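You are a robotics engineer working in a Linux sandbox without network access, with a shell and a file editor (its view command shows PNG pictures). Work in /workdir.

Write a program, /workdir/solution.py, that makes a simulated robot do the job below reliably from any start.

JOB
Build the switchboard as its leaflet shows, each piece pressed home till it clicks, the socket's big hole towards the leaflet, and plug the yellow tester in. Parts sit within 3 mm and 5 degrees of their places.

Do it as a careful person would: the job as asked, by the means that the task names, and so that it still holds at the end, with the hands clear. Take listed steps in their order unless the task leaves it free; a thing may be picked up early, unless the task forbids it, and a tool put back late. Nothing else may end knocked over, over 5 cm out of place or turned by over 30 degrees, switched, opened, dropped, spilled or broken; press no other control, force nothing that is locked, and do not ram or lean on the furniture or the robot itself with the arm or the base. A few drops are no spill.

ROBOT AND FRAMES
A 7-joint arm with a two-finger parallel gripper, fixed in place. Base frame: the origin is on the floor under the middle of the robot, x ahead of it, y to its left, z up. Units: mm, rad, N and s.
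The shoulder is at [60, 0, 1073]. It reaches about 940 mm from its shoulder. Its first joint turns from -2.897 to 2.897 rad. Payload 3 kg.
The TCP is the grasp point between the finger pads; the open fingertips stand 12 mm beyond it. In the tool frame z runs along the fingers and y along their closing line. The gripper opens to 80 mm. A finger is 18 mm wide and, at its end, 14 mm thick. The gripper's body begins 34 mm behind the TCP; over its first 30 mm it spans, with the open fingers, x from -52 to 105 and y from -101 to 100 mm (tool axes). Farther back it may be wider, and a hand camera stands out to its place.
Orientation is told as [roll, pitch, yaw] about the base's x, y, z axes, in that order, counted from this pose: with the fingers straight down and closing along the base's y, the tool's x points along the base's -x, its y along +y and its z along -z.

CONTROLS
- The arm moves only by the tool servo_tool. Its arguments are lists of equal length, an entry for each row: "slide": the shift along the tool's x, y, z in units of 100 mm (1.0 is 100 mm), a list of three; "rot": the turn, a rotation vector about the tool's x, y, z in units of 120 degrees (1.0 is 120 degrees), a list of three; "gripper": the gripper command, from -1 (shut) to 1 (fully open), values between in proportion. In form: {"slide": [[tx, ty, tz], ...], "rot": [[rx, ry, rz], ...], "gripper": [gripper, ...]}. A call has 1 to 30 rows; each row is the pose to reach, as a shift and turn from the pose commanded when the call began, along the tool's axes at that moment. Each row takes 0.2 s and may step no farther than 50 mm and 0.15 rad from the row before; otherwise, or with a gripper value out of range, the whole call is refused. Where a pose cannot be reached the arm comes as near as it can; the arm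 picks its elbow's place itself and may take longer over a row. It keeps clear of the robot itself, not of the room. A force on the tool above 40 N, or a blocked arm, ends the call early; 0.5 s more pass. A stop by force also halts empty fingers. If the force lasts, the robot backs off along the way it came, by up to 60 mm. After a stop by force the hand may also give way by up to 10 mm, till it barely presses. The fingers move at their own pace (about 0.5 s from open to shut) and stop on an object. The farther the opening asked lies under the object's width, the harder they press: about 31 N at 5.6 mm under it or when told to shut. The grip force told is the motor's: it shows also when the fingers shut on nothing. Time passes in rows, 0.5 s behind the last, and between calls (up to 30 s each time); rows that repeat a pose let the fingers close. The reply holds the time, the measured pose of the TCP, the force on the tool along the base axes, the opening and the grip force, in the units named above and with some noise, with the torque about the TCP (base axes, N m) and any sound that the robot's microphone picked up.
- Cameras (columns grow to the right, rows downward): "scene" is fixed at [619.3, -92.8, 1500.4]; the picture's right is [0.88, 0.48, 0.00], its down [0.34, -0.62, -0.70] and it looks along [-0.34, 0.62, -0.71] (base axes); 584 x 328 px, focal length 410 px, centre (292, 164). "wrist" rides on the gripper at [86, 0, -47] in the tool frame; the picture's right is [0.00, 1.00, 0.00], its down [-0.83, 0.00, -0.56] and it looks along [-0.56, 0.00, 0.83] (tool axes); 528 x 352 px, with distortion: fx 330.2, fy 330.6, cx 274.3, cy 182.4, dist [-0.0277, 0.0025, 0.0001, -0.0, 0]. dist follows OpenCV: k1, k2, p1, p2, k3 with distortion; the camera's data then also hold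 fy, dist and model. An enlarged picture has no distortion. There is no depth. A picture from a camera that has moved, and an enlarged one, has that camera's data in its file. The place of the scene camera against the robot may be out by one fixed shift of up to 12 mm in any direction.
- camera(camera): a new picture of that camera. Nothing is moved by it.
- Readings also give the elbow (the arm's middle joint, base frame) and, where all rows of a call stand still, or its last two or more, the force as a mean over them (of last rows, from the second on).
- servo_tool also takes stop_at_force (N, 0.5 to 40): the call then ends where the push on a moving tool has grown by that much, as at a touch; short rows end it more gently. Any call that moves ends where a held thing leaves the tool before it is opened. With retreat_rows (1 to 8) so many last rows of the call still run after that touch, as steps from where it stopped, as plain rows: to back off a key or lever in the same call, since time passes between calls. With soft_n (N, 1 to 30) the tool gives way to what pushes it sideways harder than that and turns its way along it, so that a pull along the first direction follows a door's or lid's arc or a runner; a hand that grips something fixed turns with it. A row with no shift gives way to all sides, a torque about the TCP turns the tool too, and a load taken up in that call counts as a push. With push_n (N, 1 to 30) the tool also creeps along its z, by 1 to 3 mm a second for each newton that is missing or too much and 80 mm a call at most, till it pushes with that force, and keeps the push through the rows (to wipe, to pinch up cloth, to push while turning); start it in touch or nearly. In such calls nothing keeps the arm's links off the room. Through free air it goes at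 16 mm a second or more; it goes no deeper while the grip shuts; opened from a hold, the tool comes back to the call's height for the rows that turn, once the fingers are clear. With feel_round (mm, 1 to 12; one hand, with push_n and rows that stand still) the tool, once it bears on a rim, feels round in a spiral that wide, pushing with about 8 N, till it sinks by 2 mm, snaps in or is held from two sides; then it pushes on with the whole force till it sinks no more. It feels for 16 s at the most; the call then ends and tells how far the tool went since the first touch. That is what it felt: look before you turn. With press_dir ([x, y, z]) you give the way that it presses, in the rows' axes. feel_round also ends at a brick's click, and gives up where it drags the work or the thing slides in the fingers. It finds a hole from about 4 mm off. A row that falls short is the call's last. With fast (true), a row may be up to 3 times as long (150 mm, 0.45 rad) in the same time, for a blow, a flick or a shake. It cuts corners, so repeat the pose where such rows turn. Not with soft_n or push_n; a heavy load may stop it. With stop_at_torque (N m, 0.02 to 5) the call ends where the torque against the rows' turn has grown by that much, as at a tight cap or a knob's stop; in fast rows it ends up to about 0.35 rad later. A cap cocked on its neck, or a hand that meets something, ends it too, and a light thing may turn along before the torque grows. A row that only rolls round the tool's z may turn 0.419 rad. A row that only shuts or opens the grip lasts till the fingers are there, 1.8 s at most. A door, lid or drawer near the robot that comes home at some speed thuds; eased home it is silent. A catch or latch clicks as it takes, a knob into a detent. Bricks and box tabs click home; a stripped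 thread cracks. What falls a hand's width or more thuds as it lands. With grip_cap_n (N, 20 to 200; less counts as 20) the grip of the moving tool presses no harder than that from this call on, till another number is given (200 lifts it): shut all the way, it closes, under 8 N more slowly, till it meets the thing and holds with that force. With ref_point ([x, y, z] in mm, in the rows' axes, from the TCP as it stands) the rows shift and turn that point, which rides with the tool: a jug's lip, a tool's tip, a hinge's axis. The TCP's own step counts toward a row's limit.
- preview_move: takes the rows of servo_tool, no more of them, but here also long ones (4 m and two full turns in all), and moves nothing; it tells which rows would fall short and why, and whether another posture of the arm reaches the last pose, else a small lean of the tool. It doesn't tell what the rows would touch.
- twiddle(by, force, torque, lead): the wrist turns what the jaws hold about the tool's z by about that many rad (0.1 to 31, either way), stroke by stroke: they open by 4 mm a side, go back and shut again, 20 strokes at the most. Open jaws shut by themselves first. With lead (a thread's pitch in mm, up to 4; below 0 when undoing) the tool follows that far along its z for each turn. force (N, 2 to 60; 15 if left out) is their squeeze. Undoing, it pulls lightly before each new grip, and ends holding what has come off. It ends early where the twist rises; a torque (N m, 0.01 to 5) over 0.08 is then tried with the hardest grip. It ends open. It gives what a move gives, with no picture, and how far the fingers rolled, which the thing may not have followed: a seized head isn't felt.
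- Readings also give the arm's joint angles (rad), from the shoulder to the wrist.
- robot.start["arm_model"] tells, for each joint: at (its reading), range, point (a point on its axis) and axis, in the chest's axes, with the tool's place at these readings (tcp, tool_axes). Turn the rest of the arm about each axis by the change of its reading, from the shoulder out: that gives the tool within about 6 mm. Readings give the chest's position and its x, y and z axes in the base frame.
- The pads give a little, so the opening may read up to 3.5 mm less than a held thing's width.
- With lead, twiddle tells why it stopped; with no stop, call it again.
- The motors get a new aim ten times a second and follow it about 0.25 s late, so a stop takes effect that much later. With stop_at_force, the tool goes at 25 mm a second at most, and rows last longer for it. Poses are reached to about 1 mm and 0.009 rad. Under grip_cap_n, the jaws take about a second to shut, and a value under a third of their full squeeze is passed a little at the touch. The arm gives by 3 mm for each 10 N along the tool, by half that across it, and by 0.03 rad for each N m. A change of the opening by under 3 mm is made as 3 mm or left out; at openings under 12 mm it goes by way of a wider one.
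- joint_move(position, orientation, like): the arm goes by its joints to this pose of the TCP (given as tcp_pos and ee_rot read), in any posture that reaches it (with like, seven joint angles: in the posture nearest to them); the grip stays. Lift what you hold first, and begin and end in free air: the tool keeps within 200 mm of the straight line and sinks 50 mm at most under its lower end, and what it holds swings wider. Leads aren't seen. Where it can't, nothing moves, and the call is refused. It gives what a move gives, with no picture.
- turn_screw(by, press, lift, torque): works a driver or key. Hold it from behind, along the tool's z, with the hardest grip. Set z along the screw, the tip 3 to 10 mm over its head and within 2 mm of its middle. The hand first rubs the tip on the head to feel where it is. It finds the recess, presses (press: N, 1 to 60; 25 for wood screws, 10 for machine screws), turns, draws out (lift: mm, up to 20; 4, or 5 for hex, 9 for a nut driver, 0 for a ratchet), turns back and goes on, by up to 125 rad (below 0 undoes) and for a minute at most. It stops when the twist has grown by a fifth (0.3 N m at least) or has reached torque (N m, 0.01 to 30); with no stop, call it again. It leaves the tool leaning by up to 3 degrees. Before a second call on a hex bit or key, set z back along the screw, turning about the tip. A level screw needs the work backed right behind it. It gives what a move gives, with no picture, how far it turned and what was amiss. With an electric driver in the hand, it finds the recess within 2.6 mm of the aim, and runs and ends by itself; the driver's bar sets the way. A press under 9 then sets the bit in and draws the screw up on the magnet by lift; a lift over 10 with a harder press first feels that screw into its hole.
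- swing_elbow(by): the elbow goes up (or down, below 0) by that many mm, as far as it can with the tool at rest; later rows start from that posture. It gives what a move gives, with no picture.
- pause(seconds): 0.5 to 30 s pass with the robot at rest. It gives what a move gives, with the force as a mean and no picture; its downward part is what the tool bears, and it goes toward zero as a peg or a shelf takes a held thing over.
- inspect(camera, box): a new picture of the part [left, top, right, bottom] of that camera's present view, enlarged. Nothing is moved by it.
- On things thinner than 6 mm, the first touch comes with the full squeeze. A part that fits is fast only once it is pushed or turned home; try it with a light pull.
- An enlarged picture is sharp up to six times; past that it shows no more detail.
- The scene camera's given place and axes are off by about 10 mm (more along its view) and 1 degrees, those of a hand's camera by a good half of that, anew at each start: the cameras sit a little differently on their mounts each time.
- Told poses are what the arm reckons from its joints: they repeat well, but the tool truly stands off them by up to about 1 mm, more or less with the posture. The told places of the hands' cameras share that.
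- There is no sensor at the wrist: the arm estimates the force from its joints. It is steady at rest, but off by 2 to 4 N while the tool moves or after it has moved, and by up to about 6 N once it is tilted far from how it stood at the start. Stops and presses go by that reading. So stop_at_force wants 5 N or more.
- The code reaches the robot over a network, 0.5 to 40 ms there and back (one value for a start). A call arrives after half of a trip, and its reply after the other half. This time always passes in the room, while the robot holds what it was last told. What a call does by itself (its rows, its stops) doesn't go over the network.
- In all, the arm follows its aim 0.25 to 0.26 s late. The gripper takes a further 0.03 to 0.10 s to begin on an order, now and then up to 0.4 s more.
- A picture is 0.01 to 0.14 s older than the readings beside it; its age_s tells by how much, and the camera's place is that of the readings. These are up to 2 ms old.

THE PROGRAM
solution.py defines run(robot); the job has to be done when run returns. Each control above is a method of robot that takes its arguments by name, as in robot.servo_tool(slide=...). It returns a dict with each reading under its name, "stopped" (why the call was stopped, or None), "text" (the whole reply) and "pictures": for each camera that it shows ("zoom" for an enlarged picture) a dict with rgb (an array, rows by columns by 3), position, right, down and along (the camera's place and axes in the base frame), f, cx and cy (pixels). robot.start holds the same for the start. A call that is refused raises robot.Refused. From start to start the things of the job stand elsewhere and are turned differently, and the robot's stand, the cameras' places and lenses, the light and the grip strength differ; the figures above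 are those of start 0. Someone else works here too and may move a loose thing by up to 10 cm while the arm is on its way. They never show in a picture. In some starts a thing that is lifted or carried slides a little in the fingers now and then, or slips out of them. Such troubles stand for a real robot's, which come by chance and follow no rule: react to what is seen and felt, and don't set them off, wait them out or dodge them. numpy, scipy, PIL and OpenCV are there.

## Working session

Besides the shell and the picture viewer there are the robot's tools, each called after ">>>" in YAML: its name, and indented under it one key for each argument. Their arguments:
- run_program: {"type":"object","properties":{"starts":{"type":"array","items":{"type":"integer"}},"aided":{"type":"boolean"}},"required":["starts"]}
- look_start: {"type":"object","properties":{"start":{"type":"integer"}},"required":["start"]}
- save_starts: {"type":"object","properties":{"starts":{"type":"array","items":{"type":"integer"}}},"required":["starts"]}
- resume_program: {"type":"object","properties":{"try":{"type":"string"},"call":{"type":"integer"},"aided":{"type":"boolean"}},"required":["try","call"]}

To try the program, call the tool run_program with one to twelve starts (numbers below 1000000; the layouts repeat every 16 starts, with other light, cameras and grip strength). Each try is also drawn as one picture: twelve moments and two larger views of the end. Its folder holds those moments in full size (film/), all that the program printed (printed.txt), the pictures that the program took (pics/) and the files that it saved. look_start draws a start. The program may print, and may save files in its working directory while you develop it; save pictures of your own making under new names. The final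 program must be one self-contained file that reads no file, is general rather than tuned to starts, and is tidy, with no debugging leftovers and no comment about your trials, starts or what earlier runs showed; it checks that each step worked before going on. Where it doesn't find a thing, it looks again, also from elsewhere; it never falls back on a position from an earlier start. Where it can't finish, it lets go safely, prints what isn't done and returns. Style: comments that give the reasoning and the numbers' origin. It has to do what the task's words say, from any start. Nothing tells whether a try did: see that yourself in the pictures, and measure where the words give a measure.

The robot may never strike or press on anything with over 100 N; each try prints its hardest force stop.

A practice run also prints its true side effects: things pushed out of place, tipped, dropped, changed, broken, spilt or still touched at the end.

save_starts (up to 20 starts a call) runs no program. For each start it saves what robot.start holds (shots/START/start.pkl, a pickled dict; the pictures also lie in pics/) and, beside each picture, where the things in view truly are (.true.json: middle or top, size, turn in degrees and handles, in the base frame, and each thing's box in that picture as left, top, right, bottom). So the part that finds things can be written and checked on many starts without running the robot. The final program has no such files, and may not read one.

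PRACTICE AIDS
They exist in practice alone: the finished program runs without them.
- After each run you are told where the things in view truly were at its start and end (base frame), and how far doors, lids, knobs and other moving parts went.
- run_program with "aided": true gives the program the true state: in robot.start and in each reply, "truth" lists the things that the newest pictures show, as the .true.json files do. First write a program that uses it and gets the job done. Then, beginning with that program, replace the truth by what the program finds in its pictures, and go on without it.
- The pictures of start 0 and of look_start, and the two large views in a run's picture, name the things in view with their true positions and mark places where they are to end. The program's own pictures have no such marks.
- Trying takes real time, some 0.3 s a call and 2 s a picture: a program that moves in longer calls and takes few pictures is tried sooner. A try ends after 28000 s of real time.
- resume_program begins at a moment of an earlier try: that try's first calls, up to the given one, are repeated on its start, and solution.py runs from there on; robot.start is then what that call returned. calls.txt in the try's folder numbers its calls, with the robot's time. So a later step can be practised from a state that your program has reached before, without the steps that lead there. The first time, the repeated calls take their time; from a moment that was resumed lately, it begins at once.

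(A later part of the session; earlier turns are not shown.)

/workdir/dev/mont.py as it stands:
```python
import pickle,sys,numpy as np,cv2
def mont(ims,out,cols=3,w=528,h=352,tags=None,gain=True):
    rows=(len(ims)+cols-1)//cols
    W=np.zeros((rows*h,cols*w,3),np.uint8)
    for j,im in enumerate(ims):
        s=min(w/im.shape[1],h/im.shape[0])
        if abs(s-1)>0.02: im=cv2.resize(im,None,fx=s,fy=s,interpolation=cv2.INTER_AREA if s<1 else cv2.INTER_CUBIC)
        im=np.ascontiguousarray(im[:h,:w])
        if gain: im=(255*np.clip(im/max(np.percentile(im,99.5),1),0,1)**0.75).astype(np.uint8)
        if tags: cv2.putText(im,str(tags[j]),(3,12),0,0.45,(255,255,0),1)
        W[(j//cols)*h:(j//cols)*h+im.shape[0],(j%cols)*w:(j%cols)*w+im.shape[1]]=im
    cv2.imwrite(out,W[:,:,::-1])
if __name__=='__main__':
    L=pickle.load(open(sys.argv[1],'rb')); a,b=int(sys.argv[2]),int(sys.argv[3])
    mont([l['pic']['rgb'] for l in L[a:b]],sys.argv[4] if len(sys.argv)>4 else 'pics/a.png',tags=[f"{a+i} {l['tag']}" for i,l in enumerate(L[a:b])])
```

```bash
cd /workdir && cat src/i_grips.py
```

```text
# ======================================================================
# Ways to hold the parts, and what to do with them
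# ======================================================================
X, Y, Z = np.eye(3)


class Grip:
    """A pinch on a part, told in the part's axes.

    The fingers close along `closing` on two faces `width` apart, whose mean has the corners `face`.
    They lean by `lean` about that line (above 0 the camera rises) and reach `depth` mm under the
    faces' top; `gap` is the air beside each of them on the way down.
    """

    def __init__(self, closing, face, width, lean, depth, gap, cost):
        self.closing, self.face, self.width = closing, np.array(face, float), width
        self.lean, self.depth, self.opening = lean, depth, width + 2 * gap
        self.cost = cost + 1.5 * abs(lean)

    def tool(self, T, height=0.0):
        """The tool's pose for the part at T, or `height` mm before it on the way down the faces."""
        y = T[:3, :3] @ self.closing
        x = unit(np.cross(y, -UP))
        down, face = np.cross(x, y), apply(T, self.face)
        tool = pose(face.mean(0), np.column_stack([x, y, down])) @ turn('y', self.lean) @ shift(z=-PAD)
        reached = (apply(tool, [(-9, 0, TIP), (9, 0, TIP)]) @ down).max() - (face @ down).min()
        return pose((self.depth - height - reached) * down) @ tool

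    def points(self):
        return np.vstack([hand_points(self.opening), finger_points(self.width)])


# Leans that the hand's camera and the block on its back allow next to the table. A module needs
# 86 degrees to stand up; they are shared between picking it up and setting it down.
LEANS = deg([0, -7, 7, -14, 14, -20, 20, -26, -30, 30, 40, 46, 50])
DEPTHS = ((19, 0), (16, 0.1), (13, 0.4), (10, 0.9), (6.5, 1.6))     # and the price of a shallow hold
GAPS = ((7, 0), (3.5, 0.8))
TESTER_SIDE = ((0, 0, 6), (0, 0, 25))


def grips(shape, T):
    """All pinches of the shape at T whose closing line is about level, the cheapest first."""
    leans, depths, gaps = LEANS, DEPTHS, GAPS
    if shape is GRID:
        # Through two windows, or at an end where the middle is out of reach. The fingers just fit.
        spans = [(x, 2 * PITCH + 2.4, 0.03 * abs(x)) for x in PITCH * np.arange(-2, 2)] + [(-104.5, 29, 3), (104.5, 29, 3)]
        faces = [(X, [(x, 0, GRID_TOP)], width, cost) for x, width, cost in spans]
        leans, depths, gaps = LEANS[:5], ((5, 0), (3.5, 1.5)), ((2, 0),)
    elif shape is COVER:
        # By one rail, and only just deep enough: the inner finger will hang over the modules.
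        faces = [(Y, [(x, y, 12)], 22.5, abs(x) / 30) for x in (23, -23, 55, -55) for y in (-34.75, 34.75)]
        leans, depths, gaps = LEANS[:5], ((5.5, 0), (3, 2)), ((2.5, 0),)
    elif shape is TESTER:
        level = np.cross(T[2, :3], Z)
        first = heading(level) if np.linalg.norm(level) > 0.1 else 0.0
        faces = [(turn('z', first + a)[:3, 0], TESTER_SIDE, 2 * TESTER_RADIUS, 0) for a in deg(np.arange(0, 180, 15))]
        if abs(T[2, 2]) < 0.5:
            # Lying, its faces are the lines at the height of its axis. It can also be had between
            # its back and the tip of its big pin; a lean of the hand then rolls it.
            depths, (x, y, _, pin) = ((14, 0), (10, 0.2), (6.5, 0.9)), PINS[0]
            faces.append((Z, [(x, y, (TESTER_TOP - pin) / 2)], TESTER_TOP + pin, 1))
        elif T[2, 2] < 0:           # overturned, its pins must stay clear of the hand
            depths = DEPTHS[1:]
    else:
        half = shape.high[0]
        faces = [(Y, [(x, 0, z) for x in (-half, half) for z in FLANGE], 45, 0)]
        faces += [(X, [(0, y + shove, z) for y in (-22.5, 22.5) for z in FLANGE], 2 * half, 0.2 + abs(shove) / 20)
                  for shove in ((0, -10, 10) if abs(T[2, 1]) < 0.5 else (0,))]
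        if abs(T[2, 2]) < 0.5:      # lying, it can be taken by its body too
            faces += [(Y, [(x, 0, 11) for x in (1.4 - half, half - 1.4)], 41.6, 1)]
        elif T[2, 2] < 0:           # overturned, its plate is too near the table
            faces = [(closing, [(0, 0, 2.2), (0, 0, 20)], width, 0) for closing, width in ((Y, 41.6), (X, 2 * half - 2.7))]
        # Across the lane behind the box it may only be had between its foot and its face.
        faces += [(Z, [(x, 0, shape.middle[2]) for x in (1.4 - half, half - 1.4)], min(shape.high[2], 34.2), 2.5)]
    faces = [(sign * closing, *rest) for closing, *rest in faces for sign in (1, -1) if abs(T[2, :3] @ closing) < 0.37]
    if shape is COVER:      # only an end shows where it is lengthwise, so the camera has to be on the nearer one's side
        faces = [(closing, face, width, cost + 5 * (closing[1] * face[0][0] > 0)) for closing, face, width, cost in faces]
    return sorted((Grip(closing, face, width, lean, depth, gap, cost + shallow + tight + 4 * abs(T[2, :3] @ closing))
                   for closing, face, width, cost in faces
                   for lean, (depth, shallow), (gap, tight) in itertools.product(leans, depths, gaps)),
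                  key=lambda grip: grip.cost)


def landed(shape, T, floor):
    """Where a part comes to rest that is let go in touch with the floor: it rocks onto its nearest side."""
    up = T[2, :3]
    if shape is TESTER:
        side = -Z if up[2] < -0.65 else unit(up * [1, 1, 0] + 1e-6 * Y)
    else:
        sides = [LEVEL, OVERTURNED] + [turn(axis, sign * LYING) for axis in 'xy' for sign in (1, -1)]
        side = max((R[2, :3] for R in sides), key=lambda normal: normal @ up)
    corners = apply(T, shape.corners)
    pivot = corners[corners[:, 2].argmin()]
    T = pose(pivot, rotmat(unit(np.cross(T[:3, :3] @ side, UP)) * angle_between(side, up))) @ pose(-pivot) @ T
    return raised(T, floor - apply(T, shape.corners)[:, 2].min())


class Move:
    """A pick, and the pose that the part is brought to: its seat, or a place on the table."""

    def __init__(self, part, grip, goal, mounts, cost):
        self.part, self.grip, self.goal, self.mounts, self.cost = part, grip, goal, mounts, cost


class Shove:
    """A level shift of a part by the shut fingers, which start at `tool`: on top of it or behind it."""
    GAP = 3.0           # the air between the part and fingers that come down behind it

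    def __init__(self, part, tool, way, on_top, cost):
        self.part, self.tool, self.way, self.on_top, self.cost = part, tool, way, on_top, cost


class Planner:
    """Chooses the next move for a part in a terrain that holds everything but this part."""
    CRAMPED = {18.0: 0, 12.0: 0.1, 7.5: 0.3, 4.5: 0.8, 3.0: 1.8, 1.5: 4}       # by the room round the hand

    def __init__(self, pilot, scene, part, terrain):
        self.pilot, self.scene, self.part, self.shape, self.terrain = pilot, scene, part, part.shape, terrain
        self.dearest = np.inf       # the highest price that a pick may have

    def over_table(self, tool, grip):
        """Whether the fingers stay 2 mm over the table, and the hand, which is known less well, 5 mm."""
        corners = np.vstack([apply(T, FINGER.corners) for T in finger_poses(grip.opening)])
        return self.terrain.lowest(corners, tool) > 2 and self.terrain.lowest(HAND.corners, tool) > 5

    def price(self, tool, grip, least=1.5):
        """What it costs to bring the hand straight down to a pose; infinite if it can't be done."""
        if not self.over_table(tool, grip):
            return np.inf
        # In the grid's windows the fingertips may touch its rest.
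        room = self.terrain.room(grip.points(), raised(tool, 6 * (self.shape is GRID)))
        q = self.pilot.posture(tool, self.terrain) if room >= least else None
        if q is None or self.pilot.posture(raised(tool, 50), self.terrain) is None:
            return np.inf
        by_wall = room < 12 and self.terrain.room(HAND.corners, raised(tool, 220)) < 12
        failures = sum(alike(tool, setback, 20) for setback in self.scene.setbacks)
        return self.CRAMPED[room] + 0.5 * self.pilot.arm.strain(q) + 1.5 * failures + 3 * by_wall

    def seats(self, grip, G):
        """The seat poses that can be reached holding the part like this, with their costs."""
        slant = angle_between(G[:3, 2], -Z)
        if self.shape is TESTER:
            fits = slant < deg(45) and grip.depth > 12
        elif self.shape in (GRID, COVER):
            fits = True
        else:
            # Neighbours leave only the plate's ends free. Held 13 mm deep, the plate is between
            # them when the fingertips meet the grid; it is then pressed home from above.
            fits = slant < deg(13) and grip.closing[1] and grip.depth <= 13
        for seat in self.scene.seats(self.part) if fits else ():
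            # The cover is let go as low as the inner finger can get; the less it drops the better.
            drop = self.terrain.sunk(apply(seat @ G, grip.points())) if self.shape is COVER else 0
            lift = 3 if self.shape is TESTER else 15
            yield seat, self.price(raised(seat @ G, lift), grip) + 4 * slant + 0.3 * drop

    def stances(self):
        """The ways the part may be set down, as (cost, pose), by how many more regrips it then needs."""
        if self.shape in (GRID, COVER):
            return [[(0, LEVEL)]]
        if self.shape is not TESTER:
            # A module tips over at 24 degrees sideways and 48 lengthwise, the socket at 48 either way.
            # Let go at half of that it rocks onto its foot; a steep one falls onto its side.
            broad, sides = ('yx', 'yx') if self.shape is SOCKET else ('x', 'y')
            upright = [('y', 0, 0), ('y', 12, 0), ('x', 12, 0)] + [(axis, 24, 0.5) for axis in broad]
            lying = [(axis, 86 + more, more / 20) for axis in sides for more in (0, 15, 30)]
            return [[(cost, turn(axis, sign * deg(tilt))) for axis, tilt, cost in rank for sign in (1, -1)]
                    for rank in (upright, lying)]
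        # The tester can't stand on its pins. From lying it is plugged in with the hand aslant, which
        # the board and the arm allow only if the right side was up. A regrip can roll it by 30 degrees.
        spins, good = spun(LEVEL, 10), []
        for spin in spins:
            T = turn('y', deg(90)) @ spin
            pinches = [Grip(sign * np.cross(T[2, :3], Z), TESTER_SIDE, 2 * TESTER_RADIUS, LEANS.max(), 14, 7, 0)
                       for sign in (1, -1)]
            good.append(any(cost < 4.5 for grip in pinches for _, cost in self.seats(grip, inv(T) @ grip.tool(T))))
        good = ndimage.minimum_filter1d(good, 3, mode='wrap')
        ranks = [ndimage.maximum_filter1d(good, size, mode='wrap') for size in (1, 7, 13, 19, 25)]
        return [[(0, turn('y', deg(tilt)) @ spin) for spin in itertools.compress(spins, rank) for tilt in (90, 74, 106)]
                for rank in ranks]

    def pick_price(self, tool, grip):
        price = self.price(tool, grip)
        return price if price < self.dearest else np.inf

    def mount(self, T):
        """The best move straight from T to the seat, or None."""
        best = None
        for grip in grips(self.shape, T):
            if best and grip.cost > best.cost:
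                break
            tool = grip.tool(T)
            seat, cost = min(self.seats(grip, inv(T) @ tool), key=lambda s: s[1], default=(None, np.inf))
            cost += grip.cost
            if cost < (best.cost if best else np.inf):
                cost += self.pick_price(tool, grip)
                if cost < (best.cost if best else np.inf):
                    best = Move(self.part, grip, seat, True, cost)
        return best

    def stance(self, grip, G, stances):
        """The least awkward of the stances for setting the part down held like this, and its cost."""
        options = []
        for k, (cost, R) in enumerate(stances):
            _, sideways, down = np.clip(-R[2, :3] @ G[:3, :3], -1, 1)
            if abs(sideways) < 0.3 and down > 0.4:
                options.append((cost + max(np.arccos(down), 0.7) + 3 * abs(sideways) + 0.001 * k, R))
        return next(((cost, R) for cost, R in sorted(options, key=lambda option: option[0])
                     if self.over_table(self.terrain.table @ resting(self.shape, R) @ G, grip)), (np.inf, None))

    def picks(self, T, stances):
        """The four cheapest grips at T that allow one of the stances, as (cost, grip, stance)."""
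        found = []
        for grip in grips(self.shape, T):
            if len(found) == 4 and grip.cost + 0.7 > found[-1][0]:
                break
            tool = grip.tool(T)
            if self.over_table(tool, grip):
                cost, stance = self.stance(grip, inv(T) @ tool, stances)
                cost += grip.cost + (self.pick_price(tool, grip) if stance is not None else 0)
                if cost < np.inf:
                    found = sorted(found + [(cost, grip, stance)], key=lambda f: f[0])[:4]
        return found

    def spots(self, near):
        """Free places on the table between the robot and the box, the roomy and near ones first."""
        free = cv2.distanceTransform(np.uint8(self.terrain.heights < -1), cv2.DIST_L2, 3) * Terrain.CELL
        local = np.array([(x, y, 0) for x in range(-225, 246, 30) for y in range(-305, -94, 30)], float)
        room, spots = free[Terrain.cells(local)], apply(self.terrain.table, local)
        reach = np.linalg.norm((spots - self.pilot.arm.shoulder)[:, :2], axis=1)
        # A part that slips may bounce 10 cm, so keep twice that from the table's edge; the hand wants room by the wall.
        exposed = np.maximum(self.scene.edge + 200 - local[:, 1], 0) + np.maximum(self.scene.wall + 150 - local[:, 0], 0)
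        cost = (np.maximum(75 - room, 0) / 25 + np.linalg.norm((spots - near)[:, :2], axis=1) / 200
                + np.abs(reach - 520) / 200 + exposed / 60)
        for setback in self.scene.setbacks:
            cost += 3 * (np.linalg.norm(spots - setback[:3, 3], axis=1) < 70)
        return [(cost[k], spots[k]) for k in np.argsort(cost) if room[k] > min(self.shape.radius, 50) + 8]

    def lay(self, grip, G, stance, near, goes_on=None):
        """The best pose on the table for the part held like this, from which `goes_on` is true; and its cost."""
        options = []
        for spot_cost, spot in self.spots(near):
            if len(options) >= 12 and spot_cost + 1 > min(cost for cost, _ in options):
                break
            for R in spun(stance, 20):
                T = pose(spot) @ resting(self.shape, R)
                turned = abs(wrap(heading((T @ G)[:3, 1]) - heading((self.part.T @ G)[:3, 1])))
                cost = spot_cost + 0.2 * turned + self.price(T @ G, grip, 7.5)
                if cost < np.inf:
                    options.append((cost, T))
        options.sort(key=lambda option: option[0])
        return next(((cost, T) for cost, T in options[:40]
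                     if goes_on is None or goes_on(landed(self.shape, T, self.terrain.table[2, 3]))), (np.inf, None))

    def shift_over(self):
        """The best move to a free place, and into a stance from which the fewest further moves are needed."""
        T, ranks = self.part.T, self.stances()
        tests = [self.mount] + [lambda laid, better=better: self.picks(laid, better) for better in ranks]
        for stances, goes_on in zip(ranks, tests):
            best = None
            for cost, grip, stance in self.picks(T, stances):
                if best is None or cost + 1 < best.cost:
                    more, goal = self.lay(grip, inv(T) @ grip.tool(T), stance, self.part.middle, goes_on)
                    if goal is not None and (best is None or cost + more < best.cost):
                        best = Move(self.part, grip, goal, False, cost + more)
            if best:
                return best
        return None

    def move(self, may_mount):
        """The next move for the part, or None. One more regrip is better than a pick that
        skims a wall or has next to no room; those are priced at 3.3 and more."""
        for self.dearest in (np.inf,) if self.shape in REST_HEIGHT else (3.3, np.inf):
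            move = (may_mount and self.mount(self.part.T)) or self.shift_over()
            if move:
                return move
        return None

    def ease(self, T=None, limit=np.inf):
        """The cost of the easiest way to take the part up. Where there is none it is 12 and more,
        by how much of the table within 50 mm is taken: freeing a part may need several steps."""
        T = self.part.T if T is None else T
        around = apply(T, self.shape.middle) + np.vstack([ring(r, 0, n=24) for r in (30, 40, 50)])
        limit = min(limit, 12 + 20 * np.mean(self.terrain.height_at(around) > self.terrain.table[2, 3]))
        for grip in grips(self.shape, T):
            if grip.cost < limit:
                limit = min(limit, grip.cost + self.price(grip.tool(T), grip))
        return limit

    def shove(self, limit):
        """The best way to push or draw the part to where it is easier to take than `limit`, or None."""
        T, best = self.part.T, None
        outline = apply(T, self.shape.points)
        ground = max(self.terrain.table[2, 3], outline[:, 2].min()) + 2
        topples = self.shape is TESTER and T[2, 2] > 0.5
        for distance, angle in itertools.product((20, 40, 65, 95), deg(np.arange(0, 360, 20))):
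            way = distance * np.array([np.cos(angle), np.sin(angle), 0])
            # It may start in touch with something, but has to come clear of it at once.
            swept = np.vstack([outline + t * unit(way) for t in np.arange(5, distance + 6, 5)])
            if (self.terrain.height_at(swept) > np.maximum(swept[:, 2], ground)).any():
                continue
            # Fingertips on top hold hardly better than the table does, unless the part rolls.
            rolls = self.shape is TESTER and abs(T[2, 2]) < 0.5 and abs(T[:3, 2] @ unit(way)) < 0.4
            effort = 1 + distance / 80 + 6 * topples + 0.7 * self.part.shoves
            cost = effort + self.ease(pose(way) @ T, limit - effort)
            for on_top, risk in ((False, 1.5 * rolls), (True, 2 * (not rolls))):
                tool = self._shover(way, on_top) if cost + risk < limit - 0.01 else None
                if tool is not None:
                    best, limit = Shove(self.part, tool, way, on_top, cost + risk), cost + risk
        return best

    def _shover(self, way, on_top):
        """Where the shut fingers start: on the part's top, or on the ground behind it. None if they can't."""
        ahead, corners = unit(way), apply(self.part.T, self.shape.corners)
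        middle = apply(self.part.T, TESTER_BODY.middle if self.shape is TESTER else self.shape.middle)
        pinch, options = Grip(Y, [middle], 0, 0, 0, 0, 0), [(np.inf, None)]
        for lean, R in itertools.product(LEANS[:7], spun(turn('z', heading(ahead)) @ DOWN, 30 if on_top else 90)):
            R = R @ turn('y', lean)
            if on_top:
                tool = pose((*middle[:2], corners[:, 2].max())) @ R @ shift(9 * np.sign(lean), 0, -TIP)
            else:
                points = apply(R, hand_points(0))
                height = corners[:, 2].min() + 4 - points[:, 2].min()
                low = points[points[:, 2] + height < corners[:, 2].max() + 1]
                behind = (low @ ahead).max() - ((corners - middle) @ ahead).min() + Shove.GAP
                if np.abs(low[:, :2]).max() > 40:      # more than the fingers would reach the part
                    continue
                tool = pose((*(middle - behind * ahead)[:2], height)) @ R
            stroke = way + Shove.GAP * ahead
            cost = 3 * abs(lean) + max(self.price(pose(t * stroke) @ tool, pinch, 3) for t in (0, 0.33, 0.67, 1))
            options.append((cost, tool if cost < np.inf else None))
        return min(options, key=lambda option: option[0])[1]
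```

```bash
cd /workdir && ls runs/023_start57 | head -20; grep -n "^7[12][0-9]\b\|^73[0-9]\b\|^74[0-9]\b" runs/023_start57/calls.txt | cut -c1-260 | head -45
```

```text
calls.txt
film
film.png
log.pkl
ov_011.jpg
ov_014.jpg
ov_015.jpg
ov_016.jpg
ov_017.jpg
ov_018.jpg
ov_019.jpg
ov_020.jpg
ov_021.jpg
ov_022.jpg
ov_023.jpg
ov_024.jpg
ov_025.jpg
ov_026.jpg
ov_027.jpg
ov_028.jpg
710:710 1026.8 s servo_tool
711:711 1027.6 s servo_tool
712:712 1028.3 s servo_tool
713:713 1029.0 s servo_tool
714:714 1029.1 s inspect
715:715 1030.3 s servo_tool
716:716 1031.0 s servo_tool
717:717 1031.7 s servo_tool
718:718 1033.5 s servo_tool
719:719 1037.0 s servo_tool
720:720 1037.7 s servo_tool
721:721 1039.9 s servo_tool
722:722 1040.6 s servo_tool
723:723 1041.6 s servo_tool
724:724 1042.3 s servo_tool
725:725 1043.0 s servo_tool
726:726 1043.8 s servo_tool
727:727 1043.8 s inspect
728:728 1045.1 s servo_tool
729:729 1045.8 s servo_tool
730:730 1046.6 s servo_tool
731:731 1048.5 s servo_tool
732:732 1055.5 s servo_tool
733:733 1056.2 s servo_tool
734:734 1058.3 s servo_tool
735:735 1059.1 s servo_tool
736:736 1060.0 s servo_tool
737:737 1060.8 s servo_tool
738:738 1061.5 s servo_tool
739:739 1062.2 s servo_tool
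740:740 1062.3 s inspect
741:741 1063.6 s servo_tool
742:742 1064.3 s servo_tool
743:743 1065.2 s servo_tool
744:744 1066.9 s servo_tool
745:745 1073.0 s servo_tool
746:746 1073.7 s servo_tool
747:747 1075.9 s servo_tool
748:748 1076.6 s servo_tool
749:749 1077.5 s servo_tool
```

```bash
cd /workdir && cat src/j_look.py src/c_fit.py
```

```text
# ======================================================================
# Looking
# ======================================================================
class Surveyor:
    """Takes the pictures that build the scene and keep it up to date."""
    FIRST_RIM = 720 + BOX_HEIGHT        # a table of standard height; only the first guess
    # Target in the table's frame, distance, slant and its side, yaw of the hand (degrees from the
    # board's y). The box views differ enough in all three to tell the camera's mount.
    BOX_VIEWS = (((0, 0, BOX_HEIGHT), 240, 36, -80, -80), ((0, 0, BOX_HEIGHT), 220, 0, 0, 0),
                 ((0, 0, BOX_HEIGHT), 240, 36, 80, 80))
    TABLE_VIEWS = (((-110, 80, 0), 340, 12, 70, 90), ((-130, -220, 0), 390, 12, 20, 0),
                   ((190, -220, 0), 390, 12, -20, 0), ((200, 50, 0), 340, 12, -70, -90), ((0, 90, 0), 320, 0, 0, -130))

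    def __init__(self, hand, pilot):
        self.hand, self.pilot, self.scene = hand, pilot, None
        self.ready = False      # whether the camera is calibrated and the walls are known

    def picture(self, points=None, border=10.0):
        return self.scene.mask_floor(classify(self.hand.picture(points, border), self.scene.white))

    def _aim(self, target, distance, slant, side, yaw):
        table = self.scene.table
        direction = table @ turn('z', deg(side)) @ turn('x', deg(slant))
        self.pilot.aim(apply(table, target), distance, -direction[:3, 2], heading(table[:3, 1]) + deg(yaw))

    def _spot_box(self, attempt):
        """The box's rough pose. If the first pictures don't show it, the hand draws in from the
        walls, rises and looks round. True finds score 0.3 and more, false ones less than 0.25."""
        def search(pictures):
            views = [View(picture, Lens()) for picture in pictures]
            return [find_box(view, self.FIRST_RIM, view.on_level(view.centre, self.FIRST_RIM), 450) for view in views]

        hand, shoulder = self.hand, self.hand.arm.shoulder
        found = [] if attempt else search(hand.robot.start['pictures'].values())
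        perch = pose(shoulder) @ turn('z', heading(hand.T[:3, 3] - shoulder)) @ shift(300, 0, 160)
        for yaw in deg([0, 45, -45]):
            if attempt or max(score for _, score in found) < 0.3:
                self.pilot.go(pose(perch[:3, 3], hand.T[:3, :3]))
                self.pilot.go(perch @ turn('z', yaw) @ DOWN @ turn('y', deg(-12)))
                found += search(hand.robot.camera(camera=name)['pictures'][name] for name in ('scene', 'wrist'))
        T, score = max(found, key=lambda find: find[1])
        if score < 0.3 - 0.02 * attempt:
            raise Trouble('the box is not to be seen')
        return T

    def _touch_rim(self, board):
        """The height of the box's rim, felt with the shut fingers beside the peg at the socket's end."""
        hand, pilot = self.hand, self.pilot
        tool = pilot.either_way(board @ shift(107, -18, TIP) @ DOWN)
        hand.set_opening(0)
        pilot.travel(raised(tool, 60))
        hand.feel(raised(tool, 10), 5)
        hand.feel(raised(tool, -6), 1, 5)
        height = hand.T[2, 3] - TIP
        pilot.go(raised(tool, 60))
        hand.set_opening(80)
        return height

    def first_look(self, attempt=0):
        """Find the box, calibrate the hand camera on it, and map the table."""
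        hand, pilot = self.hand, self.pilot
        hand.lens = Lens()
        self.scene = scene = Scene(self._spot_box(attempt))
        pilot.terrain = scene.terrain()
        # The hand may start next to a wall, so it comes in front of the box before it turns.
        box = scene.board[:3, 3]
        pilot.go(pose(box - 220 * unit((box - hand.arm.shoulder) * [1, 1, 0]) + 230 * UP, hand.T[:3, :3]), step=40)
        self._aim((0, 0, BOX_HEIGHT), 300, 24, 0, 0)
        views = [hand.picture()]
        T, score = find_box(views[0], box[2], box, 250)
        if score > 0.3:
            scene.board = T
        for view in self.BOX_VIEWS:
            self._aim(*view)
            views.append(hand.picture(apply(scene.board, BOX.corners)))
        for view in self.TABLE_VIEWS:
            self._aim(*view)
            views.append(hand.picture())
        fit = calibrate(views, scene.board, hand.lens)
        if fit.support < 0.3:
            raise Trouble('the box does not look as expected')
        # The pictures can't tell a box that stands 2 mm higher from a camera that sits 2 mm lower.
        higher = self._touch_rim(fit.T) - fit.T[2, 3]
        if abs(higher) < 4.5:
            fit = Fit(BOX, raised(fit.T, higher), (20, 20, 0.02, 0.002, 0.002, 0.1), start=fit.T)
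            fit_edges([fit], views, (1.5, 1.5, 0.8, 0.8), lens=hand.lens)
        hand.lens.freeze()
        scene.board, scene.white = fit.T, box_white(views, fit.T)
        views = [classify(view, scene.white) for view in views]
        scene.find_walls(views)
        self.ready = True
        self._map([scene.mask_floor(view) for view in views])

    def survey(self, attempt=0):
        """Map the table anew; each further attempt looks from other sides."""
        self.pilot.terrain = self.scene.terrain()
        views = []
        for target, distance, slant, side, yaw in self.BOX_VIEWS[1:2] + self.TABLE_VIEWS:
            with contextlib.suppress(NoWay):
                self._aim(target, distance, slant + 12 * (attempt > 0), side + 130 * attempt, yaw)
            views.append(self.picture())
        self._map(views)

    def _map(self, views):
        scene = self.scene
        doubtful = scene.locate_all(views)
        scene.clutter = scene.find_clutter(views)
        for part in doubtful:
            self.examine(part, views)
        scene.infer_block()
        scene.clutter = scene.find_clutter(views)
        self.pilot.terrain = scene.terrain()

    def examine(self, part, earlier=()):
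        """Find the part again close up, from three sides; its pose is None if it isn't there."""
        scene, views, middle = self.scene, list(earlier), part.middle
        self.pilot.terrain = scene.terrain()
        around = middle + part.shape.radius * np.vstack([ring(0.8, 0, n=12), ring(0.5, -0.5, n=12)])
        around[:, 2] = np.maximum(around[:, 2], scene.table[2, 3] + 2)
        for side in ((-0.7, 0.1), (0.7, 0.1), (0, 0.3 if apply(inv(scene.board), middle)[1] < 0 else -0.3)):
            direction = unit(scene.board[:3, :2] @ side - UP)
            with contextlib.suppress(NoWay):
                self.pilot.aim(middle, 150 + part.shape.radius, direction, None, scene.things([part]), around)
            views.append(self.picture(around, 45))
        sighting = scene.in_window(part, views) or scene.locate(part, views, middle, anyhow=True)
        part.T, part.examined = sighting and sighting.T, True
        scene.clutter = np.minimum(scene.clutter, scene.find_clutter(views))       # they may show more bare table

    def looks_built(self):
        """A last look from above, which also leaves the hand well clear of the board."""
        self.pilot.terrain = self.scene.terrain()
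        self._aim((0, 0, BOX_HEIGHT), 280, 0, 0, 0)
        fit = Fit(self.scene.built(), self.scene.board, (1, 1, 0.7, 0.003, 0.003, 0.005))
        fit_edges([fit], [self.picture(apply(self.scene.board, BOX.corners))], (2, 1))
        return fit.support > 0.3

    def recheck(self, part):
        self.examine(part)
        if part.T is None:
            raise Trouble(f'the {part.name} is not where it was')

    def confirm(self, part):
        """Refine the part's pose from where the hand is; tells whether it is about where it was thought."""
        view = self.picture(apply(part.T, part.shape.corners), 15)
        evidence, spread = self.scene.evidence([view], [part]), (4, 4, 1, 0.04, 0.04, 0.15)
        sighting = max((Sighting(part.shape, part.T, evidence, spread, start=pose(offset) @ part.T)
                        for offset in [(0, 0, 0)] + ring(5, 0, n=6)), key=lambda s: s.support)
        if part.shape is SOCKET:
            sighting = rightly_spun(SOCKET, sighting, evidence, spread)
        # True fits have a support of 0.6 and more unless the light is poor, false ones up to 0.56.
        found = sighting.sound and sighting.support > (0.35 if part.examined else 0.58) and alike(sighting.T, part.T)
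        if found:
            part.T = sighting.T
        return found
# ======================================================================
# Fitting shapes to the edges in pictures
# ======================================================================
class Lens:
    """How a camera truly sits and focuses, relative to what is told of it."""

    def __init__(self):
        self.error = np.zeros(7)        # shift, turn (the camera's axes), relative focal length
        self.expected = np.zeros(7)
        self.spread = np.array([6, 6, 8, 0.012, 0.012, 0.012, 0.01])    # as stated: some 6 mm, half a degree

    def freeze(self):
        """After the calibration, about an eighth of the doubt is left."""
        self.expected, self.spread = self.error.copy(), self.spread / 8

    @property
    def offset(self):
        return pose(self.error[:3], rotmat(self.error[3:6]))


class View:
    """One picture without distortion; `screens` are the (shape, pose) pairs of the hand in it."""

    def __init__(self, picture, lens, screens=()):
        self.rgb = np.asarray(picture['rgb'])
        self.smooth = cv2.GaussianBlur(self.rgb.astype(np.float32), (0, 0), 0.9)
        axes = np.column_stack([picture[k] for k in ('right', 'down', 'along')])
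        self.told = pose(picture['position'], Rotation.from_matrix(axes).as_matrix())
        self.told_f = float(picture['f'])
        self.centre = np.array([picture['cx'], picture['cy']], float) - 0.5
        self.size = np.array(self.rgb.shape[1::-1])
        self.lens, self.screens = lens, list(screens)

    @property
    def T(self):
        return self.told @ self.lens.offset

    @property
    def eye(self):
        return self.T[:3, 3]

    @property
    def f(self):
        return self.told_f * (1 + self.lens.error[6])

    def project(self, points):
        c = apply(inv(self.T), points)
        return c[..., :2] / np.maximum(c[..., 2:], 1.0) * self.f + self.centre

    def scale(self, points):
        """Pixels per mm at the points."""
        return self.f / np.maximum(apply(inv(self.T), points)[..., 2], 1.0)

    def shows(self, points, border=0):
        uv = self.project(points)
        return ((uv >= border) & (uv <= self.size - 1 - border)).all(-1)

    def ray(self, uv):
        xy = (np.asarray(uv, float) - self.centre) / self.f
        return unit(np.concatenate([xy, np.ones_like(xy[..., :1])], -1) @ self.T[:3, :3].T)

    def on_level(self, uv, z):
        """The points at height z that show at the pixels uv."""
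        ray = self.ray(uv)
        return self.eye + ray * ((z - self.eye[2]) / np.minimum(ray[..., 2:], -1e-6))


def hidden(points, eye, things):
    """Which points are behind one of the (shape, pose) pairs, seen from the eye."""
    mask = np.zeros(len(points), bool)
    rays = unit(points - eye)
    for shape, T in things:
        middle = apply(T, shape.middle) - eye
        near = ~mask & (np.linalg.norm(np.cross(rays, middle), axis=1) < shape.radius)
        if near.any():
            back = inv(T)
            mask[near] = shape.blocks(apply(back, points[near]), apply(back, eye))
    return mask


def seen_edges(view, shape, T, others=()):
    """Indices of the shape's edge points that the view shows."""
    eye = apply(inv(T), view.eye)
    towards = unit(eye - shape.points)
    face1, face2 = (shape.n1 * towards).sum(1), (shape.n2 * towards).sum(1)
    keep = np.where(shape.sharp, np.maximum(face1, face2) > 0.02, face1 * face2 < 0)
    keep &= np.abs((shape.tangents * towards).sum(1)) < 0.95
    index = np.flatnonzero(keep & view.shows(apply(T, shape.points), 4))
    index = index[~shape.blocks(shape.points[index], eye)]
    return index[~hidden(apply(T, shape.points[index]), view.eye, list(others) + view.screens)]


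def edge_candidates(view, points, halves, reach):
    """Search across each edge piece (middle, half vector) for steps of colour.

    Gives the pixels, the normals, and the offsets (mm) and strengths of the three best steps.
    """
    uv = view.project(points)
    along = view.project(points + halves) - uv
    normal = unit(along[:, ::-1] * [1, -1])
    scale = view.scale(points)
    span = np.maximum(reach * scale, 2.0)
    n = int(np.clip(span.max() * 1.4, 4, 40))
    steps = np.linspace(-1, 1, 2 * n + 1)[None] * (span[:, None] + 1)
    taps = np.linspace(-0.8, 0.8, 5)
    grid = (uv[:, None, None] + steps[:, :, None, None] * normal[:, None, None]
            + taps[None, None, :, None] * along[:, None, None]).astype(np.float32)
    grid = grid.reshape(len(uv), -1, 2)
    profile = cv2.remap(view.smooth, grid[..., 0], grid[..., 1], cv2.INTER_LINEAR,
                        borderMode=cv2.BORDER_REPLICATE).reshape(len(uv), -1, 5, 3).mean(2)
    pitch = (steps[:, 1] - steps[:, 0])[:, None, None]
    slope = np.gradient(profile, axis=1) / pitch / (profile.mean((1, 2), keepdims=True) + 15)
    grey = slope.mean(2, keepdims=True)
    # A change of hue counts more than one of brightness, which shadows make too.
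    strength = np.sqrt(grey[..., 0] ** 2 + 6 * ((slope - grey) ** 2).mean(2))
    left, mid, right = strength[:, :-2], strength[:, 1:-1], strength[:, 2:]
    peaks = np.where((mid > left) & (mid >= right), mid, 0)
    exact = steps[:, 1:-1] + pitch[:, 0] * np.clip(
        0.5 * (right - left) / np.maximum(2 * mid - left - right, 1e-9), -0.5, 0.5)
    best = np.argsort(-peaks, axis=1)[:, :3]
    offsets = np.take_along_axis(exact, best, 1) / scale[:, None]
    return uv, normal, offsets, np.take_along_axis(peaks, best, 1)


class Fit:
    """A shape's pose that is being fitted; `spread` says how far it may stray from the guess
    (mm along and rad about the axes, about the shape's middle). The search may start elsewhere."""

    def __init__(self, shape, guess, spread, axes=np.eye(3), start=None):
        self.shape, self.guess, self.T = shape, guess, guess if start is None else start
        axes = block_diag(axes, axes)
        self.stiffness = axes / np.square(spread) @ axes.T
        self.support = 0.0      # share of the shown edges that lie on a step in the picture
        self.shown = 0.0        # mm of edge that the pictures show

    def strayed(self):
        return np.r_[apply(self.T, self.shape.middle) - apply(self.guess, self.shape.middle),
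                     rotvec(self.T[:3, :3] @ self.guess[:3, :3].T)]

    def nudge(self, step):
        middle = apply(self.T, self.shape.middle)
        self.T = pose(middle + step[:3], rotmat(step[3:])) @ pose(-middle) @ self.T


class Matches:
    """One shape's edge points in one view, with the steps found across them."""
    CLEAR_STEP = 0.02           # relative change per pixel; the grain gives about a quarter of it

    def __init__(self, view, fit, index, reach):
        self.view, self.fit, self.index = view, fit, index
        shape = fit.shape
        points = apply(fit.T, shape.points[index])
        halves = (shape.tangents[index] * shape.lengths[index, None] / 2) @ fit.T[:3, :3].T
        self.uv, self.normal, self.offsets, strength = edge_candidates(view, points, halves, reach)
        self.scale = view.scale(points)
        self.lengths = shape.lengths[index]
        self.clear = strength ** 2 / (strength ** 2 + self.CLEAR_STEP ** 2)
        self.trust = self.clear * np.sqrt(strength / (strength[:, :1] + 1e-9))

    def residuals(self, width):
        """Distance (mm) to the likeliest step, and its weight."""
        now = self.view.project(apply(self.fit.T, self.fit.shape.points[self.index]))
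        gaps = self.offsets - (((now - self.uv) * self.normal).sum(1) / self.scale)[:, None]
        width = np.maximum(width, 0.5 / self.scale)[:, None]
        weights = self.trust / (1 + (gaps / width) ** 2) ** 2
        best = weights.argmax(1)[:, None]
        return np.take_along_axis(gaps, best, 1)[:, 0], np.take_along_axis(weights, best, 1)[:, 0]

    def slopes(self):
        """How the residuals change with the shape's pose and with the lens's error."""
        T = self.view.T
        points = apply(self.fit.T, self.fit.shape.points[self.index])
        c = apply(inv(T), points)
        g = np.column_stack([self.normal, -(self.normal * c[:, :2]).sum(1) / c[:, 2]])
        world = g @ T[:3, :3].T
        arm = points - apply(self.fit.T, self.fit.shape.middle)
        return (np.hstack([world, np.cross(arm, world)]),
                np.column_stack([-g, -np.cross(c, g), (self.normal * c[:, :2]).sum(1)]))


def fit_edges(fits, views, reaches=(3.0, 1.5, 0.8), others=(), lens=None):
    """Move the shapes (and with `lens` the camera's mount) till their edges meet the pictures'.

    Robust Gauss-Newton; the search across the edges narrows with each entry of `reaches` (mm).
    """
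    n = 6 * len(fits)
    matches = []
    for reach in reaches:
        matches = []
        for view, (k, fit) in itertools.product(views, enumerate(fits)):
            rest = [(f.shape, f.T) for f in fits if f is not fit] + list(others)
            index = seen_edges(view, fit.shape, fit.T, rest)
            if len(index) >= 4:
                matches.append((k, Matches(view, fit, index, reach)))
        for width in reach * np.array([1.0, 0.7, 0.5, 0.35, 0.3]):
            H = block_diag(*[f.stiffness for f in fits], np.diag(lens.spread ** -2) if lens else np.eye(7))
            b = -H @ np.concatenate([f.strayed() for f in fits] + [lens.error - lens.expected if lens else np.zeros(7)])
            for k, m in matches:
                gaps, weights = m.residuals(width)
                J = np.zeros((len(gaps), n + 7))
                J[:, 6 * k:6 * k + 6], of_lens = m.slopes()
                if m.view.lens is lens:
                    J[:, n:] = of_lens
                weights = weights * m.lengths / 3 / np.maximum(2 * width, 1 / m.scale) ** 2
                H += J.T @ (J * weights[:, None])
                b += J.T @ (weights * gaps)
            step = np.linalg.solve(H, b)
            for k, fit in enumerate(fits):
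                fit.nudge(step[6 * k:6 * k + 6])
            if lens:
                lens.error += step[n:]
    for k, fit in enumerate(fits):
        own = [m for j, m in matches if j == k]
        fit.shown = sum(m.lengths.sum() for m in own)
        fit.support = sum(m.residuals(0.6)[1] @ m.lengths for m in own) / max(fit.shown, 1)
    return matches
```

```bash
cd /workdir && cat dev/lib.py | head -80; cat src/d2_find.py | sed -n 1,222p
```

```text
import glob,sys,pickle,json,os
sys.path.insert(0,'/workdir/dev')
for f in sorted(glob.glob('/workdir/src/*.py')): exec(compile(open(f).read(),f,'exec'))
from mont import mont
np.set_printoptions(precision=3,suppress=True,linewidth=170)
def overlay(v,things,k=1,others=()):
    im=(255*np.clip(v.rgb/max(np.percentile(v.rgb,99.5),1),0,1)**0.75).astype(np.uint8)
    if k!=1: im=cv2.resize(im,None,fx=k,fy=k,interpolation=cv2.INTER_CUBIC)
    im=np.ascontiguousarray(im)
    for s,T in things:
        i=seen_edges(v,s,T,[t for t in things if t[1] is not T]+list(others))
        h=s.tangents[i]*s.lengths[i,None]*0.25
        for a,b in zip(v.project(apply(T,s.points[i]-h)),v.project(apply(T,s.points[i]+h))):
            cv2.line(im,tuple((((a+.5)*k-.5)*16).astype(int).tolist()),tuple((((b+.5)*k-.5)*16).astype(int).tolist()),(255,0,255),1,cv2.LINE_AA,4)
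    return im
PAL=np.array([(150,150,0),(255,150,80),(140,50,30),(30,30,30),(255,255,255),(0,0,255),(0,200,0),(255,0,0),(255,255,0),(255,0,255)],np.float32)
def classes(v): return np.einsum('kij,kc->ijc',np.array(v.odds[:10]),PAL).astype(np.uint8)
def crop(v,things,p,r=45,size=220,others=()):
    im=overlay(v,things,3,others); c=(v.project(np.array(p))+.5)*3; h=r*float(v.scale(np.array(p)))*3
    M=np.array([[size/2/h,0,size/2-c[0]*size/2/h],[0,size/2/h,size/2-c[1]*size/2/h]])
    return cv2.warpAffine(im,M,(size,size),flags=cv2.INTER_LINEAR)
def runlog(r):
    if r not in runlog.cache: runlog.cache.clear(); runlog.cache[r]=runlog0(r)
    return runlog.cache[r]
runlog.cache={}
def runlog0(r):
    L=pickle.load(open(f'/workdir/runs/{r}/log.pkl','rb')); out=[]
    for e in L:
        lens=Lens(); lens.error=L[-1]['lens'].copy(); lens.freeze()
        v=View(e['pic'],lens,[(FINGER,e['T']@T) for T in finger_poses(e['opening'])]); v.e=e; out.append(v)
    return out
def runscene(r,call=None):
    S=pickle.load(open(f'/workdir/runs/{r}/states.pkl','rb')); st=S[max(k for k in S if call is None or k<=call)]
    s=Scene(st['scene']['board']); s.__dict__.update(st['scene']); s.clutter=s.clutter.astype(np.float32)
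    for p,d in zip(s.parts+[s.block],st['parts']): p.__dict__.update(d)
    return s


# ======================================================================
# Finding loose parts
# ======================================================================
def resting(shape, R):
    """The shape turned by R, its middle over the origin and its lowest corner at height 0."""
    T = R @ pose(-shape.middle)
    return raised(T, -apply(T, shape.corners)[:, 2].min())


def spun(R, step, period=360):
    return [turn('z', angle) @ R for angle in deg(np.arange(0, period, step))]


LYING = deg(86)         # a module lies on the edges of its plate and its foot
LEVEL, OVERTURNED = np.eye(4), turn('y', np.pi)
MODULE_TURNS = (spun(LEVEL, 12, 180) + spun(turn('y', LYING), 12) + spun(turn('x', LYING), 15)
                + spun(OVERTURNED, 15, 180))
TURNS = {GRID: spun(LEVEL, 3), COVER: spun(LEVEL, 3, 180), PIN_BLOCK: spun(LEVEL, 10),
         SOCKET: spun(LEVEL, 10) + spun(OVERTURNED, 10, 90)
         + [R for spin in spun(LEVEL, 90) for R in spun(turn('y', LYING) @ spin, 15)]}
KEY_COLOURS = {GRID: ['dark'], COVER: ['brown'], TESTER: ['yellow'], PIN_BLOCK: ['wood'], SOCKET: ['white'],
               LAMP: ['green'], POWER: ['red'], BELL: ['blue'], SWITCH: ['white'], BREAKER: ['orange', 'dark']}


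def seeds(shape, colours, evidence, plane, xs, ys):
    """Points of the plane's raster where the views agree on a patch of one of the colours."""
    cell = xs[1] - xs[0]
    for colour in colours:
        total, count = 0.0, 0.5
        for e in evidence:
            flat, valid = level_map(e.view, np.maximum(e.of(LABEL[colour]), 0), plane, xs, ys)
            total, count = total + flat * valid, count + valid
        patch = cv2.GaussianBlur((total / count).astype(np.float32), (0, 0), shape.radius / 3 / cell)
        size = int(shape.radius * 1.3 / cell) | 1
        i, j = np.nonzero((patch == cv2.dilate(patch, np.ones((size, size)))) & (patch > 0.005))
        for k in np.argsort(-patch[i, j])[:4]:
            if patch[i[k], j[k]] > 0.35 * patch.max():
                yield apply(plane, (xs[j[k]], ys[i[k]], 0))


def resting_guesses(shape, evidence, spot, floor):
    """Slide the shape's pictures, one for each way it may lie on the floor, over the views round the spot."""
    cell, slack, half_height = (3.0, 40, shape.middle[2]) if shape in (GRID, COVER) else (2.0, 11, 14)
    n = int(shape.radius * 1.25 / cell)
    xs = np.arange(-n - slack, n + slack + 1) * cell
    plane = pose((*spot[:2], floor + half_height))
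    grid = apply(plane, np.stack([*np.meshgrid(xs[::2], xs[::2]), np.zeros((len(xs[::2]),) * 2)], -1))
    used = sorted({LABEL[s.colour] for s in shape.solids} | {LABEL[colour] for _, colour in shape.marks})
    windows = []
    for e in evidence:
        if e.view.shows(plane[:3, 3], -shape.radius / 2):
            front = hidden(grid.reshape(-1, 3), e.view.eye, e.known).reshape(grid.shape[:2])
            flats = [level_map(e.view, e.of(k), plane, xs, xs) for k in used]
            shown = flats[0][1] & ~front.repeat(2, 0).repeat(2, 1)[:len(xs), :len(xs)]
            window = np.dstack([flat * shown for flat, _ in flats]).astype(np.float32)
            windows.append((np.maximum(window, 0).sum(), e.view.eye - plane[:3, 3], window))
    found = []
    for R in TURNS.get(shape, MODULE_TURNS) if windows else ():
        T = raised(resting(shape, R), -half_height)
        score = 0.0
        for _, eye, window in sorted(windows, key=lambda w: -w[0])[:4]:
            def pixels(points):
                p = apply(T, points)
                return (eye + (p - eye) * eye[2] / (eye[2] - p[:, 2:]))[:, :2] / cell + n
            image = paint(np.full((2 * n + 1,) * 2, NOTHING, np.uint8), shape, apply(inv(T), eye), pixels)
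            template = (image[..., None] == used) * Evidence.WEIGHT[used]
            score = score + cv2.matchTemplate(window, template, cv2.TM_CCORR)
        i, j = np.unravel_index(score.argmax(), score.shape)
        found.append((score[i, j], plane @ shift((j - slack) * cell, (i - slack) * cell) @ T))
    return found


def surface(shape, random, count=160):
    """Random points on the shape's outside, with their normals, labels and the areas they stand for."""
    rows = []
    for solid in shape.solids:
        hull = ConvexHull(solid.corners)
        for (a, b, c), plane in zip(solid.corners[hull.simplices], hull.equations):
            area = np.linalg.norm(np.cross(b - a, c - a)) / 2
            rows += [(*(mix @ [a, b, c]), *plane[:3], LABEL[solid.colour], area / 12)
                     for mix in random.dirichlet((1, 1, 1), 12)]
    rows = np.array(rows)
    rows = rows[shape.distance(rows[:, :3] + 0.1 * rows[:, 3:6]) > 0]
    weights = rows[:, 7] * Evidence.WEIGHT[rows[:, 6].astype(int)]
    rows = rows[np.searchsorted(np.cumsum(weights), (np.arange(count) + 0.5) / count * weights.sum())]
    return rows[:, :3] - shape.middle, rows[:, 3:6], rows[:, 6].astype(int), weights.sum() / count


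def tumbled_guesses(shape, evidence, spot, floor):
    """For a part that may lie anyhow and on anything: random poses round the spot, bred for
    the colours that they explain. Three separate herds guard against a false favourite."""
    random, herds, size, kept = np.random.default_rng(0), 3, 500, 50
    points, normals, own, area = surface(shape, random)
    near = sorted((e for e in evidence if e.view.shows(spot, -20)), key=lambda e: -e.view.scale(spot))[:4]
    # Where a known thing shows, the part may be behind it: that speaks neither for nor against.
    used, layer = np.unique(own, return_inverse=True)
    maps = [np.pad([np.where(e.taken, np.maximum(e.of(k), 0), e.of(k)) for k in used], ((0, 0), (1, 1), (1, 1)))
            for e in near]
    R = Rotation.from_quat(random.normal(size=(herds * size, 4))).as_matrix()
    if shape in REST_HEIGHT:        # flat things land about level
        R = Rotation.from_euler('xyz', random.uniform(-1, 1, (herds * size, 3)) * (0.5, 0.3, np.pi)).as_matrix()
    p = spot + random.normal(size=(herds * size, 3)) * (15, 15, 12)
    for step in np.geomspace(8, 0.7, 14):
        world = p[:, None] + points @ R.transpose(0, 2, 1)
        sunk = np.maximum(floor - world[..., 2].min(1), 0)
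        p[:, 2], world[..., 2] = p[:, 2] + sunk, world[..., 2] + sunk[:, None]
        score = np.zeros(len(p))
        for e, image in zip(near, maps):
            facing = np.maximum(np.einsum('pi,pij->pj', unit(e.view.eye - p), R) @ normals.T, 0)
            uv = np.clip(e.view.project(world) + 1.5, 0, e.view.size + 1).astype(int)
            score += (image[layer, uv[..., 1], uv[..., 0]] * facing).sum(1) * area
        best = np.argsort(-score.reshape(herds, size), axis=1)[:, :kept] + size * np.arange(herds)[:, None]
        found = [(score[k], pose(p[k], R[k]) @ pose(-shape.middle)) for k in best[:, 0]]
        parents = best.repeat(size // kept)
        noise = step * random.normal(size=(len(p), 6)) * (np.arange(len(p)) % (size // kept) > 0)[:, None]
        p = p[parents] + noise[:, :3]
        R = R[parents] @ Rotation.from_rotvec(noise[:, 3:] / shape.arms).as_matrix()
    return found


class Sighting:
    """A pose fitted to the views' edges, and how well colours and edges bear it out."""
    SPREAD = (8, 8, 5, 0.15, 0.15, 0.2)

    def __init__(self, shape, guess, evidence, spread=SPREAD, reaches=(4, 2, 1), start=None):
        middle = apply(guess, shape.middle)
        evidence = [e for e in evidence if e.view.shows(middle, -shape.radius * e.view.scale(middle) / 2)]
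        evidence = sorted(evidence, key=lambda e: -e.view.scale(middle))[:5]
        fit = Fit(shape, guess, spread, start=start)
        if evidence:
            fit_edges([fit], [e.view for e in evidence], reaches, evidence[0].known)
        self.T, self.support = fit.T, fit.support
        self.weight, self.area = np.sum([(0, 0)] + [e.weigh(shape, fit.T) for e in evidence], axis=0)
        self.share = self.weight / (self.area + 100)
        self.score = self.weight * self.support

    @property
    def sound(self):
        """Gloss and deep shade spoil the colours, so the better the edges fit, the less colour is asked for."""
        return any(self.share > share and self.support > support
                   for share, support in ((0.3, 0.2), (0.2, 0.38), (-0.1, 0.55), (-0.6, 0.66)))

    @property
    def sure(self):
        return self.share > 0.4 and self.support > 0.35


def alike(A, B, within=8.0):
    distance, angle = apart(A, B)
    return distance < within and angle < 0.3


def find_part(shape, evidence, spots, floor, anyhow, last=None):
    """The best sighting of the shape near one of the spots or at its last pose, or None: resting
    flat on the floor or on its rest, and if asked also lying anyhow or across the box."""
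    searches = [(resting_guesses, floor + REST_HEIGHT.get(shape, 0))]
    if anyhow:
        searches += [(tumbled_guesses, floor)] + [(resting_guesses, floor + BOX_HEIGHT + 3)] * (shape in REST_HEIGHT)
    tried = [] if last is None else [last]
    for search, level in searches:
        guesses = sorted((g for spot in spots for g in search(shape, evidence, spot, level)), key=lambda g: -g[0])
        best = []
        for score, T in guesses:
            if len(best) < 8 and score > 0.7 * guesses[0][0] and not any(alike(T, other) for other in best):
                best.append(T)
        if shape in REST_HEIGHT and search is resting_guesses:      # it may hang down at either end or side
            best += [raised(T @ turn(axis, angle), -dz) for T in best[:1] for dz in (0, 2)
                     for axis, angle in (('x', 0), ('x', 0.07), ('x', -0.07), ('y', 0.04), ('y', -0.04))]
        tried += best
    best = max((Sighting(shape, T, evidence) for T in tried), key=lambda s: (s.sound, s.score), default=None)
    if best is None:
        return None
    # Parallel edges allow false fits a few mm from the true one; shaking the fit finds the way out.
    for noise in 3 * np.random.default_rng(0).normal(size=(30 * anyhow, 6)):
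        if best.support < 0.6:
            shaken = best.T @ pose(shape.middle + noise[:3], rotmat(noise[3:] / shape.arms)) @ pose(-shape.middle)
            best = max(best, Sighting(shape, shaken, evidence), key=lambda s: s.score)
    return rightly_spun(shape, best, evidence)


def rightly_spun(shape, sighting, evidence, spread=Sighting.SPREAD):
    """Only small holes tell a keyed part's spins apart; where none shows, the spin stays as it is.
    The grid's bars also fit when it is taken to lie one window further along."""
    if shape not in (GRID, SOCKET, PIN_BLOCK):
        return sighting
    changes = ([shift(x) @ spin for x in (0, -PITCH, PITCH) for spin in spun(LEVEL, 180)] if shape is GRID
               else spun(LEVEL, 90))
    rivals = [Sighting(shape, sighting.T @ change, evidence, spread, (2.5, 1.5, 1)) for change in changes]
    merit = [rival.support + 0.2 * rival.share for rival in rivals]
    return rivals[np.argmax(merit) if max(merit) > merit[0] + 0.002 else 0]


def find_tester(evidence, spots, floor):
    """The tester may lean on anything, so it is sought in space: first as a yellow ball, then
    its axis, then which end has the pins and how it is spun."""
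    steps = np.arange(-42, 43, 3.0)
    block = np.stack(np.meshgrid(steps, steps, floor + np.arange(14, 100, 3.0)), -1).reshape(-1, 3)
    points = np.vstack([block + spot * [1, 1, 0] for spot in spots])
    votes = np.zeros(len(points))
    for e in evidence:
        shown = np.flatnonzero(e.view.shows(points))
        shown = shown[~hidden(points[shown], e.view.eye, e.known)]
        if len(shown):
            size = int(np.median(e.view.scale(points[shown])) * 1.8 * TESTER_RADIUS)
            u, v = e.view.project(points[shown]).round().astype(int).T
            votes[shown] += cv2.blur(e.of(LABEL['yellow']), (size, size))[v, u] + 0.2
    middle = pose(points[votes.argmax()])
    axes = [R for tilt in deg(np.arange(0, 91, 15)) for R in spun(turn('y', tilt), 15 / max(np.sin(tilt), 0.04))]
    guesses = [middle @ R @ pose(-TESTER_BODY.middle) for R in axes]
    guesses = [raised(T, max(floor - apply(T, TESTER_BODY.corners)[:, 2].min(), 0)) for T in guesses]
    spread = (6, 6, 6, 0.3, 0.3, 0.3)
    bodies = sorted((Sighting(TESTER_BODY, T, evidence, spread, (9, 4, 2)) for T in guesses), key=lambda s: -s.score)
    distinct = [body for k, body in enumerate(bodies[:25])
                if all(abs(body.T[:3, 2] @ other.T[:3, 2]) < np.cos(0.15) for other in bodies[:k])]
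    tried = []
    for body, flip in itertools.product(distinct[:3], (LEVEL, shift(z=TESTER_TOP) @ OVERTURNED)):
        spins = [Sighting(TESTER, body.T @ flip @ spin, evidence, spread, (1.5,)) for spin in spun(LEVEL, 20)]
        tried += sorted(spins, key=lambda s: -s.score)[:2]
    found = [Sighting(TESTER, s.T, evidence, spread, (2.5, 1.5, 1)) for s in tried]
    return max((s for s in found if apply(s.T, TESTER.corners)[:, 2].min() > floor - 4), key=lambda s: s.score, default=None)
```

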